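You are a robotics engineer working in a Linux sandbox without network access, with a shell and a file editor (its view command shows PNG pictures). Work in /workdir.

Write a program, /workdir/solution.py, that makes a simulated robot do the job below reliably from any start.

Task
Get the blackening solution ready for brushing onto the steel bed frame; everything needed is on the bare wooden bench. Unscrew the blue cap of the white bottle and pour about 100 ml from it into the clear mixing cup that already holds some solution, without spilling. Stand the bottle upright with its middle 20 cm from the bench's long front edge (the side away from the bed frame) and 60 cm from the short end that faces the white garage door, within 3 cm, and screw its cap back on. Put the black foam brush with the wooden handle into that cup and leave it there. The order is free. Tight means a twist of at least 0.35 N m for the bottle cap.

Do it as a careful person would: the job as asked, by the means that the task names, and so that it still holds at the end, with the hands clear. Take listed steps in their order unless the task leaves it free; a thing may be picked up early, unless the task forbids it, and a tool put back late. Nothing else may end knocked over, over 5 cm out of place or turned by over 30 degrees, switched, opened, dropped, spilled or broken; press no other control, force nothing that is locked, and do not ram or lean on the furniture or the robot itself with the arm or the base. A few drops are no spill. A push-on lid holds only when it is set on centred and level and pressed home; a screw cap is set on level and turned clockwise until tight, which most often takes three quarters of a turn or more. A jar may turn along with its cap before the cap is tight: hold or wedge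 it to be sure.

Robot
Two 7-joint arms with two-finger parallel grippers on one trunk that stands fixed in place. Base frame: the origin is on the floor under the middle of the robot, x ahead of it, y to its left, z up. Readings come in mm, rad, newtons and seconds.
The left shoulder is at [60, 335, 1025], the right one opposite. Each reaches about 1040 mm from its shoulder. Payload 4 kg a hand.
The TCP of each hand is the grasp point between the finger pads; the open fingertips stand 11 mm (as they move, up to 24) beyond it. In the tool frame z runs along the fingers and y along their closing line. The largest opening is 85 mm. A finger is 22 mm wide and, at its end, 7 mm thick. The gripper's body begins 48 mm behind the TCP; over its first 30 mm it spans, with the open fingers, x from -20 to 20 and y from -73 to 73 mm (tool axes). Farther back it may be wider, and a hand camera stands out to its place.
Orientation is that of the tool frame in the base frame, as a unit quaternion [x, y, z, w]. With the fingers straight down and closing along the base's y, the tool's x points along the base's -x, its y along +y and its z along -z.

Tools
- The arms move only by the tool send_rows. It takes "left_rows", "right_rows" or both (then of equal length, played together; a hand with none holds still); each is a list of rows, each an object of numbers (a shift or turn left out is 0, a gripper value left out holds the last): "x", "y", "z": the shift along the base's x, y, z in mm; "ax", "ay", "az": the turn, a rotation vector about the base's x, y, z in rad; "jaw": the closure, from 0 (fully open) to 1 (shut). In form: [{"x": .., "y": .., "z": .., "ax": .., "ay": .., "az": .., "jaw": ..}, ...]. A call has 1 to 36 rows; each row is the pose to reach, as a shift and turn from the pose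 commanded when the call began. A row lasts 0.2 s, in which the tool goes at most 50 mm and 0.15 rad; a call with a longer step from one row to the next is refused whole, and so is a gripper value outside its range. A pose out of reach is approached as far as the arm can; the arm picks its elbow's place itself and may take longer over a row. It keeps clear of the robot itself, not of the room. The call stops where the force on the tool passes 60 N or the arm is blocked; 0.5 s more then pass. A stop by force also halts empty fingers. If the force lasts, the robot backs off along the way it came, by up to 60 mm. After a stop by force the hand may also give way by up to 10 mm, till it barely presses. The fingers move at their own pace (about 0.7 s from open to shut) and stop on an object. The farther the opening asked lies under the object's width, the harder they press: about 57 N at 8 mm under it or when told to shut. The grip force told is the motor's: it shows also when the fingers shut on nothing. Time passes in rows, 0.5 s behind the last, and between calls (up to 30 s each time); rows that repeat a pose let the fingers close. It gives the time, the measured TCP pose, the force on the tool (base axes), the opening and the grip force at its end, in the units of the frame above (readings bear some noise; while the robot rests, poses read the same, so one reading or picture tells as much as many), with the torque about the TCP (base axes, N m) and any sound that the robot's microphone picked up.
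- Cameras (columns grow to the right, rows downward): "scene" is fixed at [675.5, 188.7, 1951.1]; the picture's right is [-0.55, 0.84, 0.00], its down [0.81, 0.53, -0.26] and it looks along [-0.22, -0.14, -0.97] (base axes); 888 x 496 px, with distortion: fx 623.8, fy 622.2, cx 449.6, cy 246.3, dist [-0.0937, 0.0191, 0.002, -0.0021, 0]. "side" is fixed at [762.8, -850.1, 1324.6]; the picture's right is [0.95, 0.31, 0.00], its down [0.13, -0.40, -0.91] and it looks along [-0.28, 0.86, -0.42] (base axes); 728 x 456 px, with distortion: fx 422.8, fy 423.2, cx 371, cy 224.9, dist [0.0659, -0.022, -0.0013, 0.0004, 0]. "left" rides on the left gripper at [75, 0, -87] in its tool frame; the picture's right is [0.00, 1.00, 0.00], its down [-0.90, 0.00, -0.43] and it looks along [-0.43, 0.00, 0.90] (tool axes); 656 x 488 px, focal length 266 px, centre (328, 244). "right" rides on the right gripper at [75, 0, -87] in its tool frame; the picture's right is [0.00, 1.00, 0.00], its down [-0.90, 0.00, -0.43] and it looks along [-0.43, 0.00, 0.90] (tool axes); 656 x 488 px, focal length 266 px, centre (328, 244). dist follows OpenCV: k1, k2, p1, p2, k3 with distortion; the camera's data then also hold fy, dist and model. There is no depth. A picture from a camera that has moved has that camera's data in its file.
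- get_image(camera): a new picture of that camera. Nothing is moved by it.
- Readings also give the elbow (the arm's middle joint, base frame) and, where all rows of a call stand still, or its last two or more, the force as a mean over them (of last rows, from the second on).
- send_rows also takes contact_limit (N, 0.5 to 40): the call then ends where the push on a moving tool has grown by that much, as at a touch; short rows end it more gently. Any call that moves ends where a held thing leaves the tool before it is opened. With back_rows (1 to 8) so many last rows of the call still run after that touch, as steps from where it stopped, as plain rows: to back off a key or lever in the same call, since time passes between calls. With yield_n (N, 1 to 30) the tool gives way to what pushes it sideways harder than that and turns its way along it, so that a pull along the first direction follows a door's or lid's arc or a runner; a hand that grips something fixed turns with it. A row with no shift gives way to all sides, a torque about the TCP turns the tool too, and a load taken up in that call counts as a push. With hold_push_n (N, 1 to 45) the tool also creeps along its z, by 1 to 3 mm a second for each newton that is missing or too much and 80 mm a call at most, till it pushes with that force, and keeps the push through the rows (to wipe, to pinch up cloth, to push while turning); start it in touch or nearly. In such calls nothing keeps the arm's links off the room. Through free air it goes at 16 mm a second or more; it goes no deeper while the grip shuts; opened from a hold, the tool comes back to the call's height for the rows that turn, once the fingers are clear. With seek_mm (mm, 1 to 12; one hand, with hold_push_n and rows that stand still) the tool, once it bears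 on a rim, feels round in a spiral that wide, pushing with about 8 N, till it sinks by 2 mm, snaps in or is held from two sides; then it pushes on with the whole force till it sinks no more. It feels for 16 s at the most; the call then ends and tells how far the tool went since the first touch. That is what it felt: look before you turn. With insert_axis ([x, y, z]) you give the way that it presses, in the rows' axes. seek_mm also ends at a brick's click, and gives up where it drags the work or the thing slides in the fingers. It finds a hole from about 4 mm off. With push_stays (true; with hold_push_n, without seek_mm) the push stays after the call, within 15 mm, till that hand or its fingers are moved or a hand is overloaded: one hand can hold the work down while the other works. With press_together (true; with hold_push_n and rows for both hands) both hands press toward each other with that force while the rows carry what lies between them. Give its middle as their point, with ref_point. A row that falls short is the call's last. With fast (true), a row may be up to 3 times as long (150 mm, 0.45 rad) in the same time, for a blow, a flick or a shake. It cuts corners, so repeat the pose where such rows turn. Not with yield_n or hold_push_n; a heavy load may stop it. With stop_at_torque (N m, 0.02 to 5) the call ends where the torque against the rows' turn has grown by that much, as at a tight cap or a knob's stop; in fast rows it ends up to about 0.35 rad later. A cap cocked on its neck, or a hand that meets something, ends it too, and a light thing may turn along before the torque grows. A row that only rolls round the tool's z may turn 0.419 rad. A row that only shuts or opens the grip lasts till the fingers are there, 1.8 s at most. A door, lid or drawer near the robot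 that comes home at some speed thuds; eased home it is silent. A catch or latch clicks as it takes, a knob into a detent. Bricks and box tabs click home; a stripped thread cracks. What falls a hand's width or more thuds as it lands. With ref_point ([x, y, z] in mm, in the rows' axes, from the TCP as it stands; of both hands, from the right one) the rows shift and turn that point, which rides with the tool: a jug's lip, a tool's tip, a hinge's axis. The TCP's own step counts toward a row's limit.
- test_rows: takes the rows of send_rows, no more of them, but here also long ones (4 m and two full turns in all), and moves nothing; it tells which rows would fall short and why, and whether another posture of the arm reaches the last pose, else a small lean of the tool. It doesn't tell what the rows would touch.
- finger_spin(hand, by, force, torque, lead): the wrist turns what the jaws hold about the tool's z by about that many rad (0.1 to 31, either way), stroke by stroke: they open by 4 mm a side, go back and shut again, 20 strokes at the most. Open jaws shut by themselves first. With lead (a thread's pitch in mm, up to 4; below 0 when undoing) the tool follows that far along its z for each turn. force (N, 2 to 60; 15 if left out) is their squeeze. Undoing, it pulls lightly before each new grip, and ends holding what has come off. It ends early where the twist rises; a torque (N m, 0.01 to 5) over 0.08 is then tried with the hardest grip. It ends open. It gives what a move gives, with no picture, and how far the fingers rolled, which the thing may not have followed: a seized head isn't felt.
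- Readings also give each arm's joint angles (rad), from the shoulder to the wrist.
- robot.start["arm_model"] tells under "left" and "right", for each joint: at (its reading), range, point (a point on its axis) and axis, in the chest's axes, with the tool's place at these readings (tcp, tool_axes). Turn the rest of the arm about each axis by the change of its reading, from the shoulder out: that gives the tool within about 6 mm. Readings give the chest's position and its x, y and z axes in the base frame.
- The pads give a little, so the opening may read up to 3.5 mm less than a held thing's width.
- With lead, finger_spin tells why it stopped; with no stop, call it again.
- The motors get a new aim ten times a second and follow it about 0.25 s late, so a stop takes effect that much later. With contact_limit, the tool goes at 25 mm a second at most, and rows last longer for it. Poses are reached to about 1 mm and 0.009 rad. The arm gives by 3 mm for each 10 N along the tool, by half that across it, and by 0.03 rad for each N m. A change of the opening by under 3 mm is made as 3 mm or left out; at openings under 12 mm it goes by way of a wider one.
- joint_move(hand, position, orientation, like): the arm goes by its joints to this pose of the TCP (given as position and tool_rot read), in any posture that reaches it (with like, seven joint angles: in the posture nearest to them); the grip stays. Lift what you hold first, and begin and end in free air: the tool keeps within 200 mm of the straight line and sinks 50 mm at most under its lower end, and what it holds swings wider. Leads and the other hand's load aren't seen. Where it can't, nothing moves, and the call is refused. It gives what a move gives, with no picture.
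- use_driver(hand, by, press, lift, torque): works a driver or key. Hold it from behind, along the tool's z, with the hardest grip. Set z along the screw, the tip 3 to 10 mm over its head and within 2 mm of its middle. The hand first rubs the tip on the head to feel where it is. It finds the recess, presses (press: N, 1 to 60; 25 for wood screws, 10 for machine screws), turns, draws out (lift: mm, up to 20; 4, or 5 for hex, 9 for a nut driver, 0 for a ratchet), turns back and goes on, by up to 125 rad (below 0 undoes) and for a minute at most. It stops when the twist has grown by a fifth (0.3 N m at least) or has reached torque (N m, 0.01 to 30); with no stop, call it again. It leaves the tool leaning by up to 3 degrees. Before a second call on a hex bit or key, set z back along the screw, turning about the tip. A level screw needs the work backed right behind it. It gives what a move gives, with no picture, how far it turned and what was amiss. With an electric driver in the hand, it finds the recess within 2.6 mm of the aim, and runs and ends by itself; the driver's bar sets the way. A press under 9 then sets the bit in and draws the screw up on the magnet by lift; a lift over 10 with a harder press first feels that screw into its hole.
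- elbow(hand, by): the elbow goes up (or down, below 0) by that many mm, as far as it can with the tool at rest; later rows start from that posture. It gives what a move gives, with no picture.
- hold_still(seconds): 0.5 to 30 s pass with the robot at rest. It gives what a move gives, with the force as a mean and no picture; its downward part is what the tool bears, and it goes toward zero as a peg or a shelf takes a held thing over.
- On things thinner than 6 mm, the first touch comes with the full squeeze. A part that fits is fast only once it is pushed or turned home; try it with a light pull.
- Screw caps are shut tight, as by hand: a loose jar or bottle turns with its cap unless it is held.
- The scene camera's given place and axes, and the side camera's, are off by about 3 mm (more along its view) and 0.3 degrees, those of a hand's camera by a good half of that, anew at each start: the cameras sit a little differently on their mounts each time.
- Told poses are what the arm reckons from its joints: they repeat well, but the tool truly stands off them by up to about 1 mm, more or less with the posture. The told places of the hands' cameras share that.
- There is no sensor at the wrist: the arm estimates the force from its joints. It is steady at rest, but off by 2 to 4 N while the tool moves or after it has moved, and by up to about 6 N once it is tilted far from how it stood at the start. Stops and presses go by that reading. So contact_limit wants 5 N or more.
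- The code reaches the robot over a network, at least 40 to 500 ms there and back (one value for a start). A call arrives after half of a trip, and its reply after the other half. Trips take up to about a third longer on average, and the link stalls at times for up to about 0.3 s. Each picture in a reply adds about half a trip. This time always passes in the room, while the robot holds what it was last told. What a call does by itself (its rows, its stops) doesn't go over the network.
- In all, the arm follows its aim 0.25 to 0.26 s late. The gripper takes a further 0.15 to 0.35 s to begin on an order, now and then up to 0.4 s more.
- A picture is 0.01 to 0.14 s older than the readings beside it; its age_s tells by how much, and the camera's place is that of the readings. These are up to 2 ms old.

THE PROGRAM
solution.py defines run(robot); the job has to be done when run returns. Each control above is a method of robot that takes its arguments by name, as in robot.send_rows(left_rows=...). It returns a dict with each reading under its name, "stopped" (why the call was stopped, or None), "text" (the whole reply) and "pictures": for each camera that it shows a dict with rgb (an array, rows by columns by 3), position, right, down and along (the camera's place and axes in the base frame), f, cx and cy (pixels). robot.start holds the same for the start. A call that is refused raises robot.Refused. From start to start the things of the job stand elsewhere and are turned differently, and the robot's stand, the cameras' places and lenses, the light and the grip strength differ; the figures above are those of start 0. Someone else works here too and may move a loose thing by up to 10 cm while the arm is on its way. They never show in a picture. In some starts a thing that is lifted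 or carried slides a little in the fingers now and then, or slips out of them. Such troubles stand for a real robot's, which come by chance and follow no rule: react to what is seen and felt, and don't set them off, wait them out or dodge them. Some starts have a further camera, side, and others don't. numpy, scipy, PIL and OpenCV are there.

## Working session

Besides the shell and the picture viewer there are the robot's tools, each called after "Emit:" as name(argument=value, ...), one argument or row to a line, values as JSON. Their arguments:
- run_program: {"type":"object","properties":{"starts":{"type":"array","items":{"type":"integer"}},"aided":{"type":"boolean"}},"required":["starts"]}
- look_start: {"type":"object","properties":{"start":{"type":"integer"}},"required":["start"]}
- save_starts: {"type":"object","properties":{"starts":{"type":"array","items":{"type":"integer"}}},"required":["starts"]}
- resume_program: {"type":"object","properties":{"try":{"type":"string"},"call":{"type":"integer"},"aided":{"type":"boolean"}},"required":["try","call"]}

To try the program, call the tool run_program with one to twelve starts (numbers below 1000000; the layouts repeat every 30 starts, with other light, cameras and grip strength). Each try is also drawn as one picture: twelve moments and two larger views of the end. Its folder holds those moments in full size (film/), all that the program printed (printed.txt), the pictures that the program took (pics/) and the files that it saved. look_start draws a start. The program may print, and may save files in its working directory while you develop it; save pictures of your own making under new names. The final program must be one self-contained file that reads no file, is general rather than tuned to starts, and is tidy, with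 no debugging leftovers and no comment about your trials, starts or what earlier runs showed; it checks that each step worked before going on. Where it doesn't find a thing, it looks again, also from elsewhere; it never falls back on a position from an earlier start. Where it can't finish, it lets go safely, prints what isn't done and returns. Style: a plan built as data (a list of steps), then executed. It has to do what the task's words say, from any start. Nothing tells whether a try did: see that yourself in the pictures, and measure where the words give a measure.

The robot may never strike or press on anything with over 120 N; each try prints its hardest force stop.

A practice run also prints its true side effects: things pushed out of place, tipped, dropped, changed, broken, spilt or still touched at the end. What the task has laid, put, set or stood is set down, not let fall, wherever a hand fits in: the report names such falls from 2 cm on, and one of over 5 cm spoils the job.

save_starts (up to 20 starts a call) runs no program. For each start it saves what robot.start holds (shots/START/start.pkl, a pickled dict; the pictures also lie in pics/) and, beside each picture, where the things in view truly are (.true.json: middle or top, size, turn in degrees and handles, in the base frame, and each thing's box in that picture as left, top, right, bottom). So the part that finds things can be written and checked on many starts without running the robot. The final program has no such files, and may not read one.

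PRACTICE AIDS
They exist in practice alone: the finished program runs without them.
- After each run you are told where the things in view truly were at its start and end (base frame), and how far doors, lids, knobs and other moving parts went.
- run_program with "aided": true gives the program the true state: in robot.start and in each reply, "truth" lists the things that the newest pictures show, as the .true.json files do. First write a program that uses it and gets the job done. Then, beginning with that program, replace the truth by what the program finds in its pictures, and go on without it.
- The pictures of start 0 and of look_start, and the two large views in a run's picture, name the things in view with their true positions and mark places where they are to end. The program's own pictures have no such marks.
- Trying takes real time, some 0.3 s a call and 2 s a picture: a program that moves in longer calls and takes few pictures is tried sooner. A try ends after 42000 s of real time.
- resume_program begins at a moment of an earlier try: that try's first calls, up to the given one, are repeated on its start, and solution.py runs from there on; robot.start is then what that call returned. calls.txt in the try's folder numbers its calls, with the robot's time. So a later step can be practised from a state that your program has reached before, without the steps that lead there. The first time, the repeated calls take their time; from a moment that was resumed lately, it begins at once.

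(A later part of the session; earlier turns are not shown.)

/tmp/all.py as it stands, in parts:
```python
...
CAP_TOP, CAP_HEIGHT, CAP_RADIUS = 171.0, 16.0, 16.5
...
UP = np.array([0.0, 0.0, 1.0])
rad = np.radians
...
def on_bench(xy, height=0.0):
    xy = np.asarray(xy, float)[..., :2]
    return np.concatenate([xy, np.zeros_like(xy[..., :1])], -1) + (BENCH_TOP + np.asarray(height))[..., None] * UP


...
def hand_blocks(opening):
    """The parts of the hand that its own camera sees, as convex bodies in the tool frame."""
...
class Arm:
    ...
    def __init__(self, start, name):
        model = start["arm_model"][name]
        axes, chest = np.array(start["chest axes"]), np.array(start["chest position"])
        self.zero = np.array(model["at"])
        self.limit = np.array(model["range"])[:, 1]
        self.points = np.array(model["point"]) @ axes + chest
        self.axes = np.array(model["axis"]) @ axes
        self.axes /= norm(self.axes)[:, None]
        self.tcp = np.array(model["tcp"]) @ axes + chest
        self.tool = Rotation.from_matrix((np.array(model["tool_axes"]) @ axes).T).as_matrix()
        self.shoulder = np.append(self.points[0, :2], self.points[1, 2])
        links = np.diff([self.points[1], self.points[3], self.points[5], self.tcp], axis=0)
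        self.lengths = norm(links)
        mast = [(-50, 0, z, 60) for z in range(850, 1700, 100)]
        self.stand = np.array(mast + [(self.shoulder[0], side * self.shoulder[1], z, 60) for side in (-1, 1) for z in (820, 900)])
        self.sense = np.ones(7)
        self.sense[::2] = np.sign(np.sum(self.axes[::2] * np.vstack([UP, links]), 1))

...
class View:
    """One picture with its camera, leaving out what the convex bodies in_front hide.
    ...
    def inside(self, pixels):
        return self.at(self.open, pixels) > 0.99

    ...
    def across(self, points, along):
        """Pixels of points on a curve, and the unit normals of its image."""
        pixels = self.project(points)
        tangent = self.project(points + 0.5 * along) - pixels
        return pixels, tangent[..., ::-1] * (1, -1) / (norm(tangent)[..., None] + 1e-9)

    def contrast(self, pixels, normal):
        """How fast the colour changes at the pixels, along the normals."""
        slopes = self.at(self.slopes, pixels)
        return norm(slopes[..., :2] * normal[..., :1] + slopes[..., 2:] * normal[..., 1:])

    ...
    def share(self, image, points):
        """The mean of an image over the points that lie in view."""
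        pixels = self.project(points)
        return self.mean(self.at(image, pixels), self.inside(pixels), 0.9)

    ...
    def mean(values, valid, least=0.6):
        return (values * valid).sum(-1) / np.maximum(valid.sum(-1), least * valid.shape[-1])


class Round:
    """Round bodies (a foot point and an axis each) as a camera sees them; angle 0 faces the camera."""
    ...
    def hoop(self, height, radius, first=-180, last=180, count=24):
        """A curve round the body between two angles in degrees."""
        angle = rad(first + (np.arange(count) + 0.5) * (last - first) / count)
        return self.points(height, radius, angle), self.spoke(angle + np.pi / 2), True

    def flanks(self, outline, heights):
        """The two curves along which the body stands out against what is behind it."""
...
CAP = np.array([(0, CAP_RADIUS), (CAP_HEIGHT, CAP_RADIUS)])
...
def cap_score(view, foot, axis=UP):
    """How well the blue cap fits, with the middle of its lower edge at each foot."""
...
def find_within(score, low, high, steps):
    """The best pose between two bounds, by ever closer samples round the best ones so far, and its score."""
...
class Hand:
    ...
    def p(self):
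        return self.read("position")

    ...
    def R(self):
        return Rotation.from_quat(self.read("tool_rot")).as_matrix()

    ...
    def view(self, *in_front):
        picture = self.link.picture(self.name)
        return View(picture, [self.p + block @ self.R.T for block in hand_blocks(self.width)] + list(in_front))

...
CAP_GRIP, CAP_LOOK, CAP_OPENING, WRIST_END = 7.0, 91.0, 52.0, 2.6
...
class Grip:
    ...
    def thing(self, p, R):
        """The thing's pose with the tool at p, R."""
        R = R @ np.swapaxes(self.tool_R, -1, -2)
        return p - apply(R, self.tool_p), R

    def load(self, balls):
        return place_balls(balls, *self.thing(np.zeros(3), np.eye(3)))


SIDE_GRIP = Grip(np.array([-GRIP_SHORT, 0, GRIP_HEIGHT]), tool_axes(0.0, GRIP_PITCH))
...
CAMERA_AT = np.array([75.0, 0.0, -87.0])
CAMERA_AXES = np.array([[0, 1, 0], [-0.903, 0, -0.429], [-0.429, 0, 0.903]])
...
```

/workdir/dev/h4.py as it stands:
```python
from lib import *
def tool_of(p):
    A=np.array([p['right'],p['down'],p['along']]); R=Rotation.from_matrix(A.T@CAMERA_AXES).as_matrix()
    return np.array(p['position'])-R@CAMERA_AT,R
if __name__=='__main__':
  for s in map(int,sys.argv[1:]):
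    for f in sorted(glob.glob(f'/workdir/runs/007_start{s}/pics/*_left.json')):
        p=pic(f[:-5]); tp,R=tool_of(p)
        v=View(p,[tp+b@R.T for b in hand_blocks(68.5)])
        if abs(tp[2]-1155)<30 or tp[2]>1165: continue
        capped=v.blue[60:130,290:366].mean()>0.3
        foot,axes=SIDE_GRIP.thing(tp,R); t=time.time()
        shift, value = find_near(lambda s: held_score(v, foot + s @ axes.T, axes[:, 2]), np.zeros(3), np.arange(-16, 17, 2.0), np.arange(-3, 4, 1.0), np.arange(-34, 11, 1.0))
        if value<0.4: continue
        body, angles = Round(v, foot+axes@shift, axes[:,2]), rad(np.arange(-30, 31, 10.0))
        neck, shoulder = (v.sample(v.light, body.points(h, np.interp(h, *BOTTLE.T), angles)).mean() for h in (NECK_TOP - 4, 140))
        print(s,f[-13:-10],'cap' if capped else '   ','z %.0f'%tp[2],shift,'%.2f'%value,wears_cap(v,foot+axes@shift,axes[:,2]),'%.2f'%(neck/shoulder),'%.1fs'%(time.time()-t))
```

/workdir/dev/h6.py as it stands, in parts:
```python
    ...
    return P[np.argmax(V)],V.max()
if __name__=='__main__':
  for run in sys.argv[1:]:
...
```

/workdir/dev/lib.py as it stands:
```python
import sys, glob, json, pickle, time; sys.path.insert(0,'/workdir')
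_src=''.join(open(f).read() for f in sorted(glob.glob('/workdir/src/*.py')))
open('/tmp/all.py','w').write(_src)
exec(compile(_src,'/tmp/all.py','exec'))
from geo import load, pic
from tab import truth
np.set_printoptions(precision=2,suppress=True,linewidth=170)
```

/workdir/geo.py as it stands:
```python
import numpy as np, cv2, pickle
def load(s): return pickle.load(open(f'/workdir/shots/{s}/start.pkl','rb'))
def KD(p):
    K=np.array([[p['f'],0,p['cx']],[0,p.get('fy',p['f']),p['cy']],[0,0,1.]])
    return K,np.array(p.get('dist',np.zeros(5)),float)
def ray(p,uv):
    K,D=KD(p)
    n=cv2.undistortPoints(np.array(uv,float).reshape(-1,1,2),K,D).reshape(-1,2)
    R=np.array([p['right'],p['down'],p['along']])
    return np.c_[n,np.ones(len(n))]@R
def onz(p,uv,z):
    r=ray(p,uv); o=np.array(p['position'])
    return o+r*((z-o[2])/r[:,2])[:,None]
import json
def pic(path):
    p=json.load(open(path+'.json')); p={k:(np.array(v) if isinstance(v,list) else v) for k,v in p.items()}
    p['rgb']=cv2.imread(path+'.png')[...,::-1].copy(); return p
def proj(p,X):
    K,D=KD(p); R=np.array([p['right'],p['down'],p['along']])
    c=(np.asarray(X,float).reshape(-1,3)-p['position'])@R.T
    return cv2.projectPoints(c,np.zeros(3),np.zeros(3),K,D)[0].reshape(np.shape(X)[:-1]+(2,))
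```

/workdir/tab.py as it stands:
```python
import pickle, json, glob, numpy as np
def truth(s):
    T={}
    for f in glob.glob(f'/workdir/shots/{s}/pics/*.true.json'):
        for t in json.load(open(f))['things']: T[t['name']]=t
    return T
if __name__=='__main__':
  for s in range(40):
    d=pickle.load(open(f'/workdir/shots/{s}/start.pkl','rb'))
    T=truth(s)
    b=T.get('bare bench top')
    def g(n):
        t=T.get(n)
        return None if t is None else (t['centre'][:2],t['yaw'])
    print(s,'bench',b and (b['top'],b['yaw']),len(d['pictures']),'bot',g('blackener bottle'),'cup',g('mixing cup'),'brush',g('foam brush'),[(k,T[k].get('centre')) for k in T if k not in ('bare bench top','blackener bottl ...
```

View /workdir/pics/z.png

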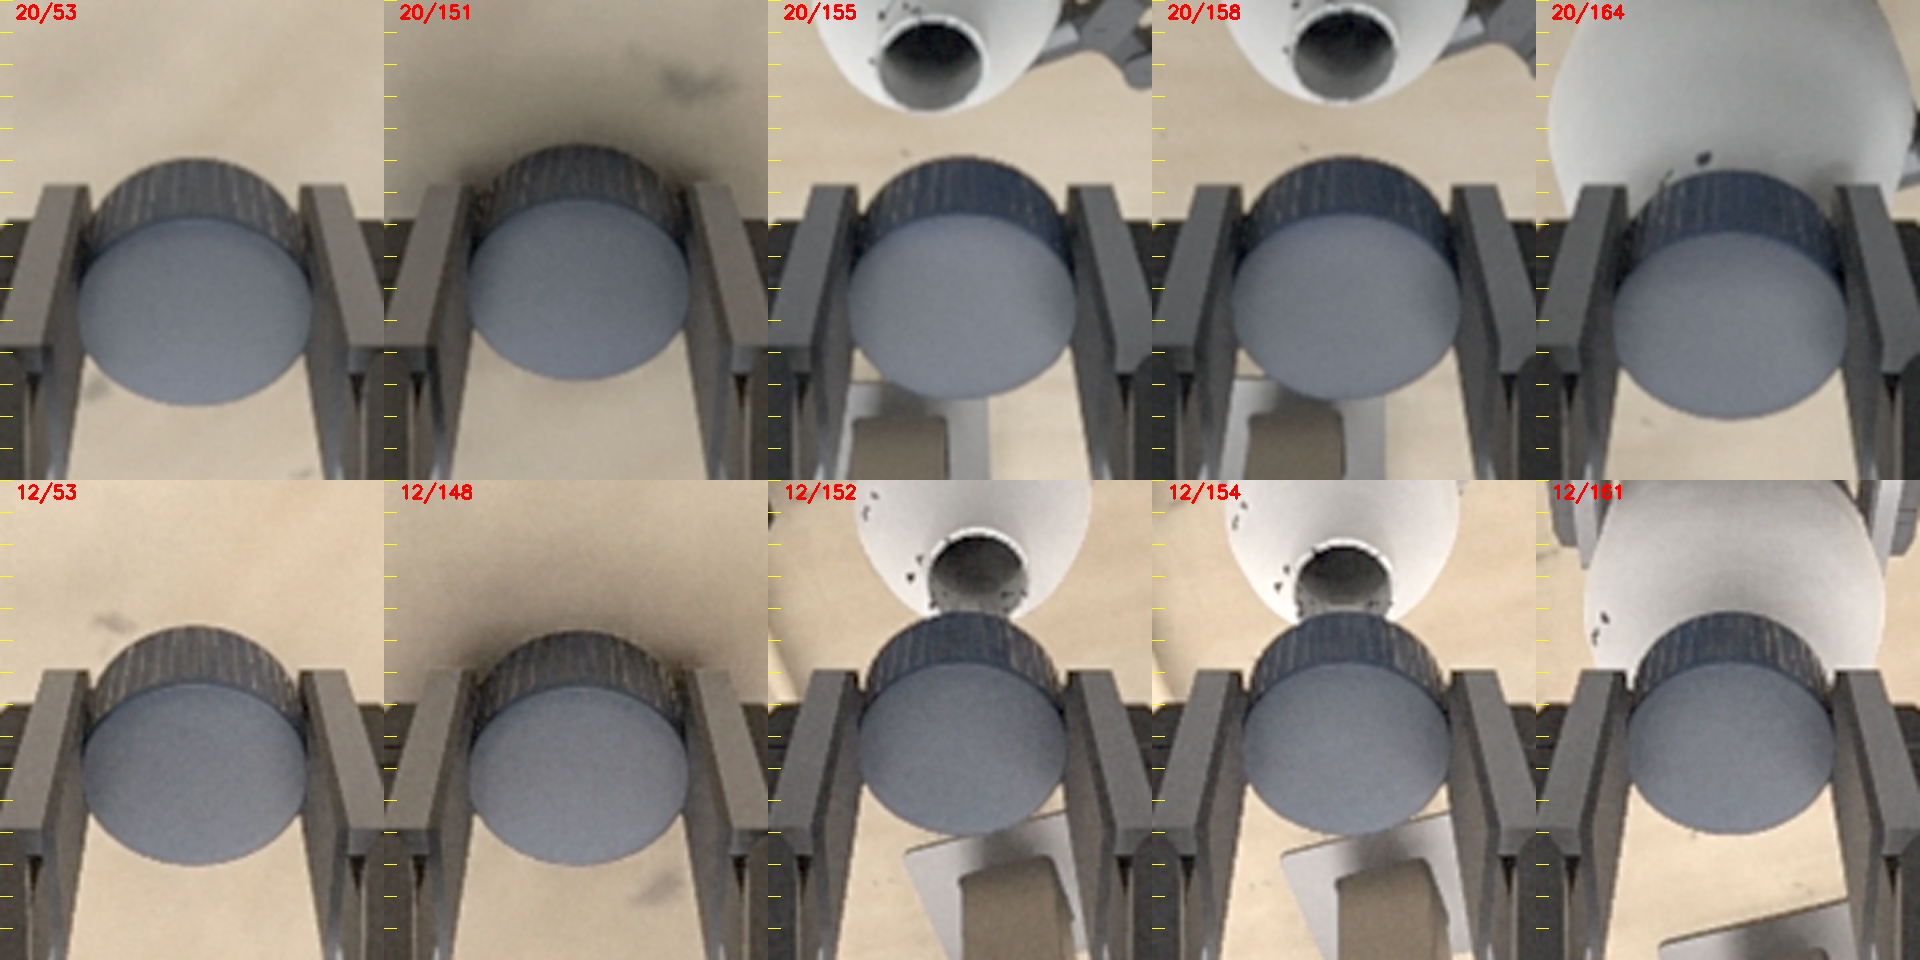

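```bash
cd /workdir && cat runs/009_start20/pics/155_right.json; echo; cat dev/h6.py; cat > dev/c1.py <<'E'
from lib import *
import os
def toolpose(p):
    A=np.array([p['right'],p['down'],p['along']]); R=A.T@CAMERA_AXES; R=Rotation.from_matrix(R).as_matrix()
    return np.array(p['position'])-R@CAMERA_AT,R
def handview(f,width):
    P=pic(f); p,R=toolpose(P); return View(P,[p+b@R.T for b in hand_blocks(width)]),p,R
if __name__=='__main__':
    out=[]
    for f in sorted(glob.glob('/workdir/runs/00[789]*/pics/*_right.json')):
        f=f[:-5]; P=json.load(open(f+'.json')); p,R=toolpose(P)
        if R[2,2]>-0.99: continue
        im=cv2.imread(f+'.png').astype(float)
        # fingers at width 33?
        a=im[300:306,322:334].mean((0,1)); fl=im[285:300,280:286].mean(); fr=im[285:300,370:376].mean()
        if a[0]>a[2]*1.08 and fl<130 and fr<130: out.append(f)
    json.dump(out,open('/workdir/dev/inhand.json','w')); print(len(out)); print(' '.join(x.split('runs/')[1].replace('/pics','').replace('_right','') for x in out))
E
cd dev && python c1.py
```

```text
{"position": [502.7, -45.2, 1148.4], "right": [0.0354, 0.9994, -0.0011], "down": [0.9029, -0.0316, 0.4286], "along": [0.4283, -0.0161, -0.9034], "f": 265.5, "cx": 328.0, "cy": 244.0, "age_s": 0.05}
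from lib import *
from h4 import tool_of
def held_score(view, foot, axis):
    body = Round(view, foot, axis)
    mouth = body.hoop(NECK_TOP, NECK_RADIUS - 0.6)
    neck = 0.5*view.ridge(mouth, 0.6) + 0.35*view.edge(mouth) + 0.4*view.edge(body.flanks(BOTTLE, np.linspace(154, 166, 5)))
    top = np.maximum(neck, cap_score(view, foot + (CAP_TOP - CAP_HEIGHT) * axis, axis))
    return 0.55 * view.edge(body.flanks(BOTTLE, np.linspace(96, 153, 26))) + 0.45 * top
def pose(S,foot,axes,H=160):
    ax=apply(axes@turn((0,1,0),S[...,3]/100),UP)
    return foot+H*axes[:,2]+S[...,:3]@axes.T-H*ax, ax
def cem(score,mean,spread,seed=0,n=2500,it=7):
    rnd=np.random.default_rng(seed); P=mean+rnd.uniform(-1,1,(4*n,len(mean)))*spread; V=score(P)
    for k in range(it):
        top=np.argsort(V)[-max(200>>k,5):]; P,V=P[top],V[top]
        Q=P[rnd.integers(len(P),size=n)]+rnd.normal(size=(n,len(mean)))*np.array([2,1,1.5,6])*0.7**k
        P,V=np.vstack([P,Q]),np.r_[V,score(Q)]
    return P[np.argmax(V)],V.max()
if __name__=='__main__':
  for run in sys.argv[1:]:
    for f in sorted(glob.glob(f'/workdir/runs/{run}/pics/*_left.json')):
        p=pic(f[:-5]); tp,R=tool_of(p)
        v=View(p,[tp+b@R.T for b in hand_blocks(68.5)])
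        if abs(tp[2]-1155)<30 or tp[2]>1165: continue
        foot,axes=SIDE_GRIP.thing(tp,R); t=time.time(); out=[]
        for seed in (0,1):
            shift, value = cem(lambda s: held_score(v, *pose(s,foot,axes)), np.array([0,0,-8,0.]), np.array([26,3,20,35]),seed); out+=[shift,'%.2f'%value]
        if value<0.45: continue
        ft,ax=pose(shift,foot,axes); g=(ft+83*ax-foot-83*axes[:,2])@axes
        print(run,f[-13:-10],'z %.0f'%tp[2],*out,'grip',g[::2],wears_cap(v,ft,ax),'%.1fs'%((time.time()-t)/2))
177
007_start0/035 007_start1/044 007_start1/048 007_start1/122 007_start1/124 007_start1/154 007_start1/162 007_start1/170 007_start1/178 007_start1/185 007_start1/191 007_start1/199 007_start1/207 007_start1/215 007_start1/222 007_start1/228 007_start1/236 007_start1/244 007_start1/252 007_start1/259 007_start1/265 007_start1/273 007_start1/281 007_start1/289 007_start1/296 007_start10/045 007_start10/049 007_start10/117 007_start10/119 007_start11/045 007_start11/049 007_start11/125 007_start11/127 007_start2/044 007_start2/048 007_start2/115 007_start2/117 007_start2/179 007_start2/216 007_start2/253 007_start2/290 007_start3/046 007_start3/050 007_start3/072 007_start3/090 007_start3/108 007_start3/125 007_start3/142 007_start3/144 007_start4/045 007_start4/049 007_start4/133 007_start4/135 007_start5/046 007_start5/050 007_start5/066 007_start5/081 007_start5/154 007_start5/156 007_start6/050 007_start6/069 007_start6/087 007_start6/104 007_start6/121 007_start6/138 007_start6/140 007_start7/032 007_start7/036 007_start7/105 007_start7/107 007_start8/044 007_start8/048 007_start8/067 007_start8/085 007_start8/102 007_start8/119 007_start8/136 007_start8/138 007_start9/038 007_start9/053 007_start9/068 007_start9/083 007_start9/098 007_start9/114 007_start9/116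 008_start0/038 008_start0/158 008_start0/199 008_start0/232 008_start1/050 008_start1/143 008_start1/150 008_start1/152 008_start1/158 008_start1/185 008_start7/039 008_start7/132 008_start7/139 008_start7/141 008_start7/147 008_start7/177 008_start7/192 008_start7/199 008_start7/201 008_start7/207 008_start7/235 008_start7/250 008_start7/257 008_start7/259 008_start7/264 008_start7/292 008_start7/307 008_start7/313 008_start7/316 008_start7/321 008_start7/351 008_start7/366 008_start7/372 008_start7/374 008_start7/380 008_start8/050 008_start8/150 008_start8/152 008_start8/158 009_start12/053 009_start12/152 009_start12/154 009_start12/161 009_start13/052 009_start13/148 009_start13/153 009_start13/155 009_start13/160 009_start14/039 009_start14/136 009_start14/141 009_start14/143 009_start14/148 009_start15/052 009_start15/145 009_start15/150 009_start15/152 009_start15/158 009_start16/053 009_start16/147 009_start16/152 009_start16/154 009_start16/160 009_start17/053 009_start17/146 009_start17/151 009_start17/153 009_start17/159 009_start19/040 009_start19/137 009_start19/142 009_start19/144 009_start19/150 009_start20/053 009_start20/151 009_start20/155 009_start20/158 009_start20/164 009_start21/052 009_start21/157 009_start21/159 009_start21/165 009_start22/053 009_start22/149 009_start22/153 009_start22/155 009_start22/161 009_start23/055 009_start23/144 009_start23/148 009_start23/151 009_start23/157
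```

```bash
cd /workdir/dev && cat > c2.py <<'E'
from c1 import *
F=json.load(open('inhand.json'))+['/workdir/runs/009_start12/pics/148_right','/workdir/runs/008_start8/pics/146_right','/workdir/runs/009_start21/pics/152_right']
F=sorted(f for f in F if os.path.exists(f+'.png') and '007_' not in f)
def edge(view,curve,k):
    points, along, real = curve
    pixels, normal = view.across(points, along)
    s = view.contrast(pixels, normal)
    return view.mean(s/(s+k), real & view.inside(pixels))
def sc(view,foot,axis,k):
    cap=Round(view,foot,axis)
    blue=view.share(view.blue, cap.points(CAP_HEIGHT, 13, rad(np.arange(0,360,30.))))
    return blue*(2*edge(view,cap.hoop(CAP_HEIGHT,CAP_RADIUS,count=36),k)+edge(view,cap.hoop(0,CAP_RADIUS,-55,55,12),k))/3
for f in F:
    v,p,R=handview(f,33); o=[]
    for k in (0.05,0.2):
        t=time.time()
        s,val=find_within(lambda s:sc(v,p+(s+(CAP_GRIP+CAP_HEIGHT)*UP)@R.T,-R[:,2],k),(-9,-4,-20),(9,4,20),(1,0.7,1.5))
        o+=[s,'%.2f'%val]
    print(f[14:-6].replace('/pics',''),*o,'%.2f'%(time.time()-t))
E
python c2.py
```

```text
008_start0/038 [-2.06  0.61  6.36] 0.59 [-2.08  0.6   6.41] 0.39 0.23
008_start0/158 [-2.62  0.9   6.62] 0.61 [-3.19  0.78  7.48] 0.40 0.22
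008_start0/199 [-5.75  7.05  9.72] 0.69 [-5.84  7.06  9.89] 0.48 0.22
008_start0/232 [-0.62  0.15  5.6 ] 0.55 [-1.49  0.27  6.4 ] 0.35 0.22
008_start1/050 [-1.89 -2.09  3.84] 0.60 [-2.25 -2.06  4.21] 0.40 0.23
008_start1/143 [-1.51 -2.46  7.61] 0.63 [-1.68 -2.01  7.76] 0.41 0.23
008_start1/150 [-1.23 -2.15  7.02] 0.65 [-1.65 -2.2   7.61] 0.43 0.23
008_start1/152 [-1.46 -2.44  7.36] 0.64 [-1.79 -2.17  7.79] 0.43 0.22
008_start1/158 [-1.33 -2.04  6.94] 0.65 [-1.77 -1.92  7.83] 0.44 0.23
008_start1/185 [ -9.36   2.46 -24.83] 0.03 [  1.31   0.55 -12.86] 0.01 0.23
008_start7/039 [-1.96  1.05  6.67] 0.44 [-2.41  1.35  7.19] 0.29 0.23
008_start7/132 [-1.94  1.7   8.65] 0.53 [-1.96  1.66  8.58] 0.35 0.23
008_start7/139 [-2.45  1.44 13.19] 0.69 [-2.43  1.44 13.16] 0.49 0.22
008_start7/141 [-2.16  1.53 12.6 ] 0.68 [-2.24  1.55 12.81] 0.48 0.22
008_start7/147 [-1.88  1.54 12.87] 0.66 [-1.77  1.59 12.83] 0.45 0.22
008_start7/177 [-2.7   0.95  6.86] 0.51 [-3.21  1.51  7.51] 0.34 0.23
008_start7/192 [-1.24  1.13  7.87] 0.53 [-1.61  1.49  8.58] 0.35 0.22
008_start7/199 [-2.35  1.34  9.52] 0.67 [-2.18  1.47  9.28] 0.46 0.22
008_start7/201 [-2.25  1.56  9.34] 0.69 [-2.21  1.64  9.25] 0.48 0.22
008_start7/207 [-2.42  1.53  9.62] 0.65 [-2.2   1.6   9.34] 0.45 0.22
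008_start7/235 [-3.09  1.53  7.48] 0.51 [-2.99  1.61  7.32] 0.35 0.23
008_start7/250 [-2.03  1.61  8.  ] 0.52 [-2.39  1.51  8.4 ] 0.35 0.22
008_start7/257 [-3.06  1.53  9.14] 0.66 [-3.01  1.54  9.09] 0.46 0.21
008_start7/259 [-3.09  1.33  9.12] 0.65 [-2.57  1.48  8.29] 0.45 0.21
008_start7/264 [-2.78  1.58  8.74] 0.60 [-2.49  1.65  8.2 ] 0.42 0.22
008_start7/292 [-3.52  1.5   4.56] 0.48 [-3.78  1.76  4.75] 0.33 0.21
008_start7/307 [-2.09  1.74  8.42] 0.52 [-2.13  1.7   8.43] 0.35 0.22
008_start7/313 [-2.49  1.64  4.39] 0.65 [-2.59  1.65  4.57] 0.45 0.21
008_start7/316 [-2.65  1.81  4.74] 0.61 [-2.71  1.8   4.74] 0.43 0.21
008_start7/321 [-2.49  1.6   4.27] 0.64 [-2.64  1.62  4.62] 0.45 0.22
008_start7/351 [-2.15  1.    6.07] 0.48 [-2.78  1.73  6.75] 0.32 0.24
008_start7/366 [-1.97  1.53  7.7 ] 0.56 [-2.23  1.57  8.1 ] 0.38 0.22
008_start7/372 [-2.68  1.6   6.76] 0.65 [-2.73  1.58  6.89] 0.45 0.21
008_start7/374 [-2.44  1.63  6.5 ] 0.61 [-2.56  1.59  6.81] 0.42 0.21
008_start7/380 [-2.14  1.72  6.07] 0.61 [-2.21  1.68  6.25] 0.42 0.22
008_start8/050 [-0.13  0.26  1.6 ] 0.54 [-0.16  0.26  1.56] 0.37 0.22
008_start8/150 [2.36 0.4  4.87] 0.70 [2.3  0.42 5.07] 0.49 0.22
008_start8/152 [1.9  0.02 5.7 ] 0.69 [1.7  0.17 6.06] 0.48 0.22
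008_start8/158 [2.22 0.59 5.24] 0.65 [2.15 0.48 5.34] 0.42 0.21
009_start12/053 [-4.    0.55  3.43] 0.48 [-4.75  0.66  4.17] 0.32 0.22
009_start12/148 [-4.51 -1.3   4.39] 0.34 [-5.47 -0.37  4.46] 0.19 0.21
009_start12/152 [-8.23  0.48 14.85] 0.63 [-8.08  0.46 14.59] 0.42 0.22
009_start12/154 [-8.1   0.1  14.71] 0.61 [-8.16  0.23 14.71] 0.40 0.22
009_start12/161 [-7.21 -0.13 13.34] 0.62 [-7.72  0.16 14.09] 0.42 0.22
009_start13/052 [-1.29  0.22  4.34] 0.65 [-1.16  0.33  4.16] 0.44 0.22
009_start13/148 [-1.28  0.25  4.28] 0.52 [-1.31  0.4   4.36] 0.33 0.21
009_start13/153 [-1.1   0.08  4.36] 0.58 [-1.32  0.08  4.39] 0.39 0.21
009_start13/155 [-0.95  0.02  3.77] 0.59 [-1.08  0.01  4.01] 0.40 0.21
009_start13/160 [-1.64  0.14  5.05] 0.53 [-1.55  0.17  4.8 ] 0.36 0.21
009_start14/039 [-0.39  0.34  3.68] 0.71 [-0.14  0.46  3.3 ] 0.47 0.21
009_start14/136 [-0.78  0.06  3.49] 0.62 [-1.18  0.55  4.11] 0.39 0.22
009_start14/141 [-0.49  0.16  3.02] 0.61 [-1.    0.2   3.71] 0.40 0.22
009_start14/143 [-1.    0.02  3.79] 0.56 [-1.04  0.07  3.79] 0.37 0.20
009_start14/148 [-1.06 -0.01  3.85] 0.58 [-1.53  0.46  4.69] 0.39 0.20
009_start15/052 [-0.93  0.95  3.34] 0.60 [-0.81  1.32  3.08] 0.39 0.20
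009_start15/145 [1.06 1.78 2.38] 0.51 [1.28 1.74 2.2 ] 0.33 0.20
009_start15/150 [0.18 0.83 6.92] 0.74 [-0.13  1.38  7.45] 0.50 0.20
009_start15/152 [-0.18  1.34  7.46] 0.73 [0.08 1.4  7.08] 0.50 0.20
009_start15/158 [0.9  1.71 2.19] 0.61 [0.67 1.72 2.53] 0.39 0.20
009_start16/053 [-2.63  1.13  7.35] 0.78 [-2.61  1.15  7.39] 0.52 0.20
009_start16/147 [-2.68  1.33  9.22] 0.70 [-2.68  1.33  9.21] 0.45 0.20
009_start16/152 [-3.33  1.18 10.22] 0.67 [-3.2   1.21  9.99] 0.46 0.20
009_start16/154 [-2.84  0.64  9.43] 0.63 [-3.07  1.03  9.7 ] 0.43 0.21
009_start16/160 [-2.72  1.24  8.36] 0.66 [-2.68  1.22  8.24] 0.44 0.20
009_start17/053 [-1.55  0.93  5.56] 0.73 [-1.48  1.15  5.49] 0.49 0.20
009_start17/146 [-3.13  0.82  7.97] 0.63 [-3.44  1.08  8.34] 0.41 0.20
009_start17/151 [-3.51  0.89  8.03] 0.62 [-3.76  1.    8.4 ] 0.43 0.20
009_start17/153 [-3.76  0.82  8.22] 0.67 [-3.77  0.99  8.26] 0.47 0.21
009_start17/159 [-3.32  1.01  7.72] 0.62 [-3.52  1.03  7.97] 0.44 0.20
009_start19/040 [-3.73  0.88  4.19] 0.70 [-3.74  0.9   4.21] 0.47 0.20
009_start19/137 [-4.69  0.63  6.51] 0.67 [-4.75  0.74  6.55] 0.45 0.21
009_start19/142 [-4.96  0.51  7.04] 0.59 [-5.21  0.56  7.3 ] 0.42 0.21
009_start19/144 [-5.11  0.51  7.11] 0.61 [-5.16  0.6   7.14] 0.43 0.21
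009_start19/150 [-4.73  0.59  6.61] 0.60 [-4.89  0.61  6.79] 0.42 0.21
009_start20/053 [-3.56  0.26  0.01] 0.34 [-4.13  0.6  -0.64] 0.21 0.20
009_start20/151 [-4.1   0.68  4.4 ] 0.53 [-5.    0.27  5.38] 0.32 0.21
009_start20/155 [-4.79 -0.45  1.48] 0.41 [-5.34 -0.08  1.93] 0.26 0.21
009_start20/158 [-4.72  0.41  1.43] 0.46 [-5.18  0.5   1.95] 0.31 0.21
009_start20/164 [-4.72  0.44 -2.46] 0.44 [-4.94  0.45 -2.4 ] 0.29 0.20
009_start21/052 [-3.21  0.86  5.59] 0.51 [-3.42  1.14  5.67] 0.33 0.22
009_start21/157 [-2.21  1.09  6.68] 0.54 [-2.51  1.14  7.13] 0.36 0.21
009_start21/159 [-1.83  0.68  5.96] 0.54 [-2.58  1.14  7.2 ] 0.36 0.21
009_start21/165 [-2.29  1.09  6.9 ] 0.54 [-2.55  1.13  7.26] 0.36 0.20
009_start22/053 [-5.72  1.46  6.54] 0.55 [-5.85  1.49  6.74] 0.36 0.20
009_start22/149 [-4.13  1.74  4.94] 0.45 [-5.01  1.55  6.1 ] 0.28 0.20
009_start22/153 [-5.26  1.47  6.02] 0.66 [-5.48  1.48  6.39] 0.44 0.20
009_start22/155 [-5.4   1.13  6.73] 0.64 [-5.5   1.21  6.67] 0.43 0.21
009_start22/161 [-5.49  1.2   6.85] 0.63 [-5.52  1.2   6.82] 0.42 0.21
009_start23/055 [-2.78 -0.88  5.99] 0.45 [-3.   -0.71  6.29] 0.28 0.21
009_start23/144 [-3.05 -0.92  7.13] 0.37 [-3.65 -0.6   7.72] 0.22 0.21
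009_start23/148 [-4.35 -1.1   8.37] 0.62 [-4.72 -0.49  8.86] 0.40 0.20
009_start23/151 [-4.35 -0.54  8.06] 0.65 [-4.52 -0.59  8.39] 0.42 0.21
009_start23/157 [-4.5  -0.63  8.75] 0.62 [-4.25 -0.58  8.32] 0.40 0.21
```

```bash
cd /workdir; grep -h "by': 14" runs/00[789]*/notes.txt runs/007*/printed.txt 2>/dev/null | sed 's/.*fingers rolled/rolled/' | cut -c1-100; python - <<'E'
import re,glob,os
for s in (12,13,14,15,16,17,19,20,21,22,23):
    fs=sorted(glob.glob(f'/workdir/runs/009_start{s}/pics/*_left.png')); print(s,[os.path.basename(f)[:3] for f in fs])
E
```

```text
rolled: 9.233 | strokes: 5 | stopped: the grip shut on nothing
rolled: 9.18 | strokes: 5 | stopped: the twist at the wrist rose to the torque asked for
rolled: 9.32 | strokes: 5 | stopped: the twist at the wrist rose to the torque asked for
rolled: 9.215 | strokes: 5 | stopped: the twist at the wrist rose to the torque asked for
rolled: 9.215 | strokes: 5 | stopped: the twist at the wrist rose to the torque asked for
rolled: 9.215 | strokes: 5 | stopped: the twist at the wrist rose to the torque asked for
rolled: 9.215 | strokes: 5 | stopped: the twist at the wrist rose to the torque asked for
rolled: 9.215 | strokes: 5 | stopped: the twist at the wrist rose to the torque asked for
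rolled: 9.233 | strokes: 5 | stopped: the twist at the wrist rose to the torque asked for
rolled: 0.017 | strokes: 2 | stopped: the twist at the wrist rose to the torque asked for
rolled: 9.215 | strokes: 5 | stopped: the twist at the wrist rose to the torque asked for
rolled: 9.215 | strokes: 5 | stopped: the twist at the wrist rose to the torque asked for
rolled: 9.233 | strokes: 5 | stopped: the twist at the wrist rose to the torque asked for
rolled: 9.233 | strokes: 5 | stopped: the twist at the wrist rose to the torque asked for
rolled: 9.215 | strokes: 5 | stopped: the twist at the wrist rose to the torque asked for
rolled: 9.215 | strokes: 5 | stopped: the twist at the wrist rose to the torque asked for
rolled: 9.215 | strokes: 5 | stopped: the twist at the wrist rose to the torque asked for
rolled: 9.233 | strokes: 5 | stopped: the twist at the wrist rose to the torque asked for
rolled: 9.215 | strokes: 5 | stopped: the twist at the wrist rose to the torque asked for
rolled: 9.215 | strokes: 5 | stopped: the twist at the wrist rose to the torque asked for
rolled: 8.779 | strokes: 6 | stopped: the twist at the wrist rose to the torque asked for
rolled: 9.215 | strokes: 5 | stopped: the twist at the wrist rose to the torque asked for
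rolled: 9.215 | strokes: 5 | stopped: the twist at the wrist rose to the torque asked for
rolled: 9.006 | strokes: 5 | stopped: the twist at the wrist rose to the torque asked for
rolled: 9.215 | strokes: 5 | stopped: the twist at the wrist rose to the torque asked for
rolled: 9.233 | strokes: 5 | stopped: the twist at the wrist rose to the torque asked for
rolled: 9.233 | strokes: 5 | stopped: the twist at the wrist rose to the torque asked for
rolled: 9.233 | strokes: 5 | stopped: the twist at the wrist rose to the torque asked for
rolled: 9.233 | strokes: 5 | stopped: the twist at the wrist rose to the torque asked for
rolled: 9.076 | strokes: 5 | stopped: the twist at the wrist rose to the torque asked for
rolled: 5.411 | strokes: 2 | stopped: the grip shut on nothing
rolled: 9.233 | strokes: 5 | stopped: the twist at the wrist rose to the torque asked for
12 ['000', '002', '012', '014', '016', '019', '024', '030', '032', '033', '048', '061', '067', '073', '077', '107', '111', '116', '120', '129', '135', '137', '158', '162', '169', '170', '173', '181', '184', '187', '190', '195', '200', '204', '214', '217', '221', '226', '228', '238', '241', '245', '250', '252', '262', '265', '269', '274', '276', '286', '289', '293', '298', '300', '310', '315', '320', '328', '330', '332', '334', '338', '343', '358']
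13 ['000', '002', '012', '014', '016', '019', '023', '030', '032', '033', '047', '061', '066', '071', '074', '100', '105', '109', '118', '122', '129', '134', '137', '158', '161', '166', '168', '172', '177', '190']
14 ['000', '002', '012', '014', '016', '019', '021', '034', '048', '053', '058', '062', '086', '091', '096', '104', '109', '117', '122', '125', '146', '150', '155', '158', '162', '167']
15 ['000', '002', '012', '014', '016', '019', '024', '030', '032', '033', '047', '060', '066', '072', '076', '099', '104', '108', '113', '117', '126', '132', '134', '156', '159', '164', '166', '170', '175']
16 ['000', '002', '012', '014', '016', '019', '024', '030', '033', '034', '048', '062', '068', '073', '076', '103', '107', '112', '117', '121', '128', '133', '136', '157', '161', '166', '168', '172', '177']
17 ['000', '002', '012', '014', '017', '019', '023', '030', '032', '033', '048', '061', '066', '070', '074', '102', '107', '111', '116', '120', '127', '132', '135', '156', '160', '165', '168', '172', '177']
19 ['000', '002', '013', '015', '018', '020', '022', '035', '049', '054', '059', '063', '091', '096', '101', '105', '110', '117', '122', '126', '147', '151', '156', '158', '162', '167', '185']
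20 ['000', '002', '013', '015', '018', '020', '024', '031', '033', '034', '048', '061', '067', '072', '075', '104', '108', '113', '121', '125', '132', '137', '140', '161', '165', '172', '174', '178', '183']
21 ['000', '002', '012', '014', '017', '019', '023', '030', '032', '033', '047', '060', '066', '071', '074', '104', '109', '114', '122', '126', '134', '139', '142', '163', '166', '171', '174', '178', '183']
22 ['000', '002', '012', '014', '017', '019', '023', '030', '032', '033', '048', '061', '067', '072', '075', '103', '108', '113', '117', '122', '130', '136', '138', '159', '162', '167', '169', '173', '178']
23 ['000', '002', '012', '014', '017', '019', '025', '032', '034', '035', '050', '063', '068', '072', '076', '104', '109', '114', '118', '125', '130', '133', '154', '158', '163', '166', '170', '175']
```

```bash
cd /workdir && python - <<'E'
import cv2,numpy as np
rows=[]
for L in (((14,21),(17,33),(20,34),(19,22),(16,34)),((14,155),(17,165),(20,172),(19,156),(16,166))):
    ims=[]
    for s,i in L:
        im=cv2.imread(f'runs/009_start{s}/pics/{i:03d}_left.png')[0:260,218:438]
        im=cv2.resize((255*(im/255.)**0.8).astype(np.uint8),None,fx=1.75,fy=1.75,interpolation=cv2.INTER_CUBIC)
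        cv2.putText(im,f'{s}/{i}',(15,18),0,0.6,(0,0,255),2); ims.append(im)
    rows.append(np.hstack(ims))
cv2.imwrite('pics/z.png',np.vstack(rows))
E
```

```text
(no output)
```

View /workdir/pics/z.png

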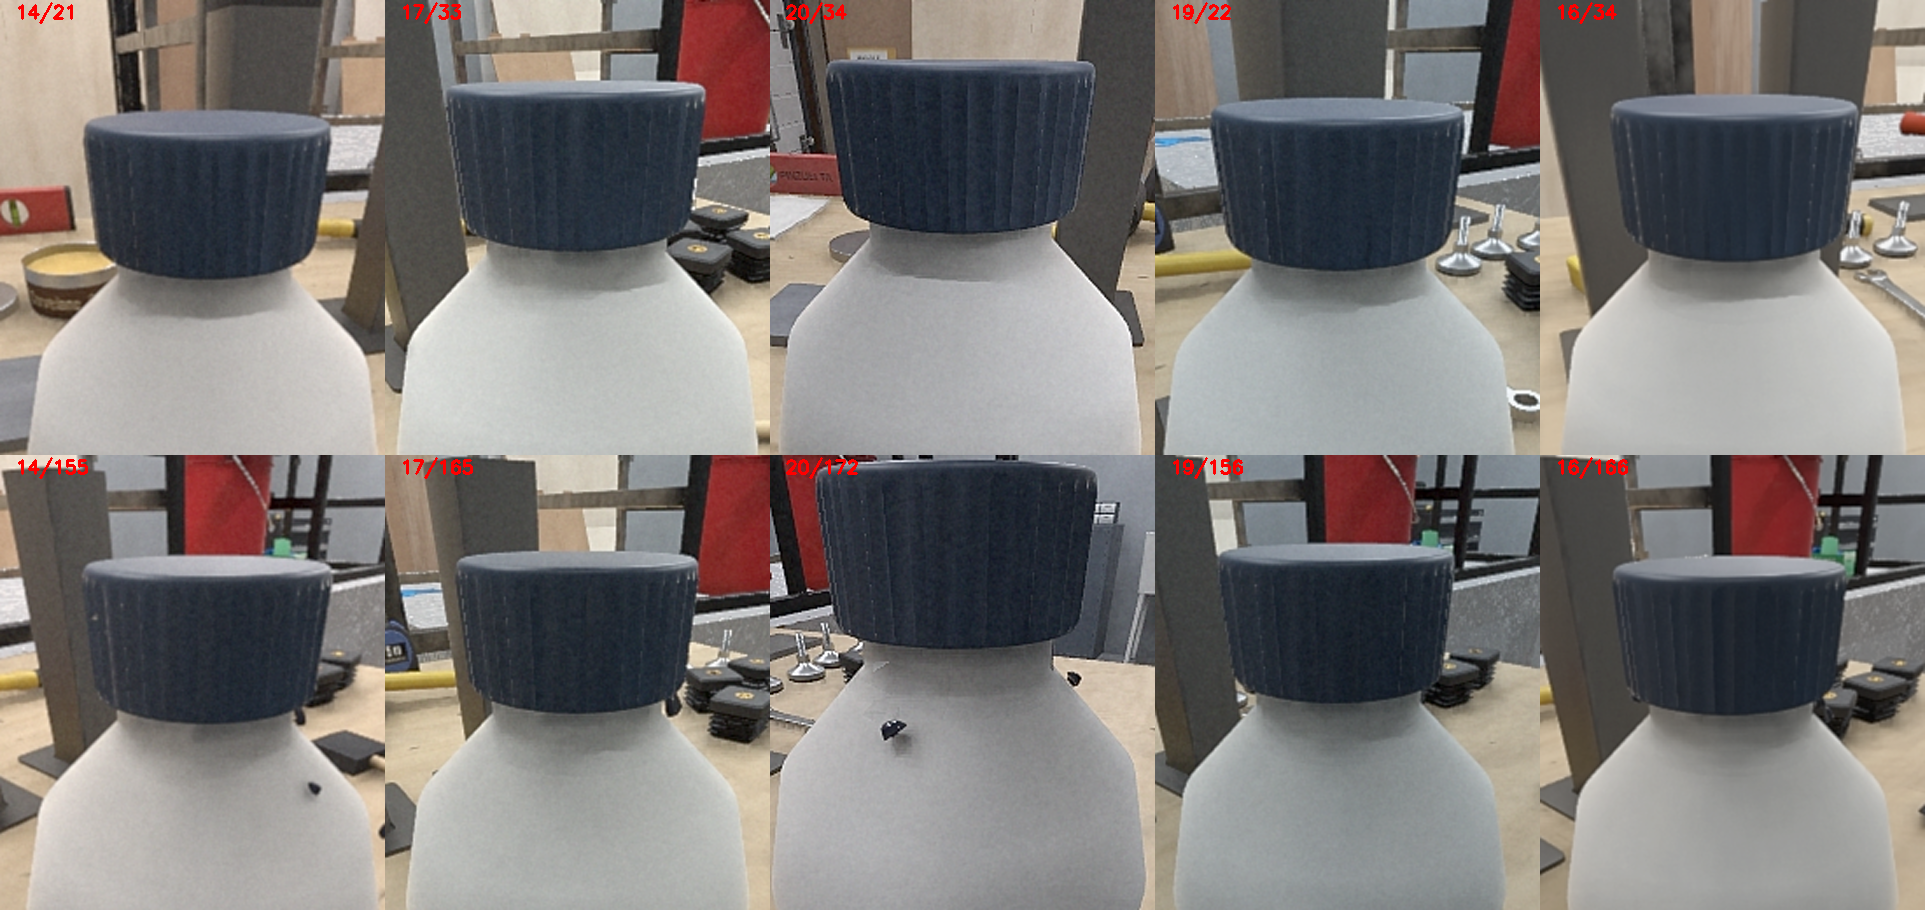

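```bash
cd /workdir/dev && cat > c3.py <<'E'
from c1 import *
def sc(view,foot,k=0.15):
    cap=Round(view,foot,UP)
    from c2e import edge
    blue=view.share(view.blue, cap.points(8, CAP_RADIUS, rad(np.arange(-50,51,10.))))
    return (0.25+0.75*blue)*(edge(view,cap.hoop(0,CAP_RADIUS,-65,65,20),k)+edge(view,cap.flanks(CAP,np.arange(2,15.,1.5)),k)+0.5*edge(view,cap.hoop(CAP_HEIGHT,CAP_RADIUS-0.5,100,260,12),k))/2.5
for s,a,b in ((13,33,166),(14,21,155),(15,33,164),(16,34,166),(17,33,165),(19,22,156),(20,34,172),(21,33,171),(22,33,167),(23,35,163)):
    o=[]
    for i in (a,b):
        v,p,R=handview(f'/workdir/runs/009_start{s}/pics/{i:03d}_left',68)
        foot,ax=SIDE_GRIP.thing(p,R); seat=on_bench(foot,155)
        f,val=find_within(lambda q:sc(v,q),seat-(16,16,6),seat+(16,16,12),(1.5,1.5,1))
        g,val2=find_within(lambda q:cap_score(v,q),seat-(16,16,6),seat+(16,16,12),(1.5,1.5,1))
        o+=['z %.1f pitch %.1f'%(p[2],np.degrees(np.arcsin(-R[2,2]))),(f-on_bench(foot))@ax,'%.2f'%val,'old %.1f'%(g[2]-800)]
    print(s,*o)
E
cat > c2e.py <<'E'
def edge(view,curve,k):
    points, along, real = curve
    pixels, normal = view.across(points, along)
    s = view.contrast(pixels, normal)
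    return view.mean(s/(s+k), real & view.inside(pixels))
E
python c3.py; grep -n -B3 -A6 "set down" ../runs/009_start20/notes.txt | cut -c1-160
```

```text
13 z 881.9 pitch 13.2 [  1.75  -1.33 154.86] 0.68 old 155.1 z 884.0 pitch 12.9 [  4.17  -1.43 154.7 ] 0.63 old 154.5
14 z 884.5 pitch 12.7 [  2.45  -2.12 154.72] 0.64 old 155.1 z 883.1 pitch 12.9 [  2.22  -1.87 154.82] 0.52 old 152.0
15 z 881.4 pitch 13.2 [  4.31   0.81 155.41] 0.58 old 155.6 z 883.8 pitch 12.8 [  5.87   0.88 155.68] 0.61 old 155.9
16 z 882.8 pitch 13.4 [  4.03  -0.05 154.93] 0.54 old 155.7 z 883.6 pitch 13.0 [  6.94   0.43 154.91] 0.56 old 155.3
17 z 881.3 pitch 12.9 [  1.39   0.09 155.44] 0.59 old 155.5 z 883.5 pitch 12.9 [  5.89  -0.33 155.38] 0.58 old 157.4
19 z 883.6 pitch 13.0 [  1.2    1.25 155.49] 0.62 old 155.7 z 883.0 pitch 13.5 [  7.66   1.6  155.7 ] 0.59 old 156.1
20 z 884.1 pitch 13.5 [  1.34   0.45 160.52] 0.62 old 160.5 z 880.3 pitch 12.9 [ -0.25   0.71 161.38] 0.62 old 161.2
21 z 882.8 pitch 13.0 [  1.71  -1.74 155.77] 0.57 old 156.0 z 883.0 pitch 13.3 [  2.09  -1.72 156.05] 0.58 old 156.2
22 z 884.2 pitch 13.4 [  1.59  -0.94 154.26] 0.61 old 153.5 z 880.9 pitch 13.0 [  5.73  -0.75 153.93] 0.56 old 154.1
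23 z 882.9 pitch 12.9 [  1.77   0.58 154.37] 0.64 old 154.7 z 881.3 pitch 12.9 [  3.63   0.46 154.15] 0.59 old 154.4
16-work cost here inf [593.92  86.52  -0.1    0.27]
17-work spot [577.88 -49.24   0.     0.17]
18-held [ 1.65 -0.23  5.25  0.02] 0.69 True 68.0
19:set down [578.29 -49.51  -0.75   0.18]
20-held [-3.06 -0.16  5.47  0.04] 0.65 True 85.2
21-held [ 1.27 -0.21  3.9   0.03] 0.70 True 68.0
22-cap seen at [  1.33   0.46 160.51] 0.83
23-right travel [ 577.22  -50.17 1062.  ] cost 0.44 0.0 0.0 1 [ 0.5   0.71 -0.    0.77 -0.    1.66  0.55]
24-top [582.91 -50.14] 0.82 [577.22 -50.17]
25-top [583.82 -47.3 ] 0.83 [577.22 -50.17]
--
72-right travel [ 364.93 -544.81 1154.8 ] cost 0.54 50.0 0.0 1 [-0.61  0.14 -0.    1.36 -0.    1.64  1.21]
73-work spot [577.88 -49.24  -0.    -1.13]
74-held [-1.86 -0.37 -7.29 -0.06] 0.75 False 67.5
75:set down [578.39 -49.26   1.87  -1.13]
76-held [-4.78  0.29  8.75 -0.  ] 0.70 False 84.8
77-held [ 3.58  0.74  8.48 -0.01] 0.71 False 67.5
78-t 235 cap far [ 622.21 -380.2 ] 0.84
79-right travel [ 622.31 -377.49  909.  ] cost 0.31 0.0 0.0 1 [-0.08  0.71 -0.    1.26  0.    1.16 -0.54]
80-top [ 620.15 -376.48] 0.82 [ 622.31 -377.49]
81-top [ 622.48 -377.12] 0.81 [ 622.31 -377.49]
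--
96-t 345 cup far [559.82 344.49] 0.71
97-t 345 brush far [ 607.88 -212.69    5.54] 0.81
98-held [-0.13  0.19  9.71 -0.08] 0.70 True 67.5
99:set down [703.64   0.43   0.99  -0.09]
100-t 362 bottle close [696.03   0.32] 0.60
101-left travel [ 365.07  545.19 1154.8 ] cost 0.75 180.0 0.0 1 [-0.61  0.14  0.    1.36 -0.    1.64  0.13]
102-t 374 ===== put the brush into the cup
103-t 374 cup far [559.82 344.49] 0.71
104-t 374 brush far [ 608.01 -212.94    5.54] 0.81
105-brush direct 0.02 right [-72.     0.    18.35] [ 0.  0. -1.] [-1. -0. -0.]
```

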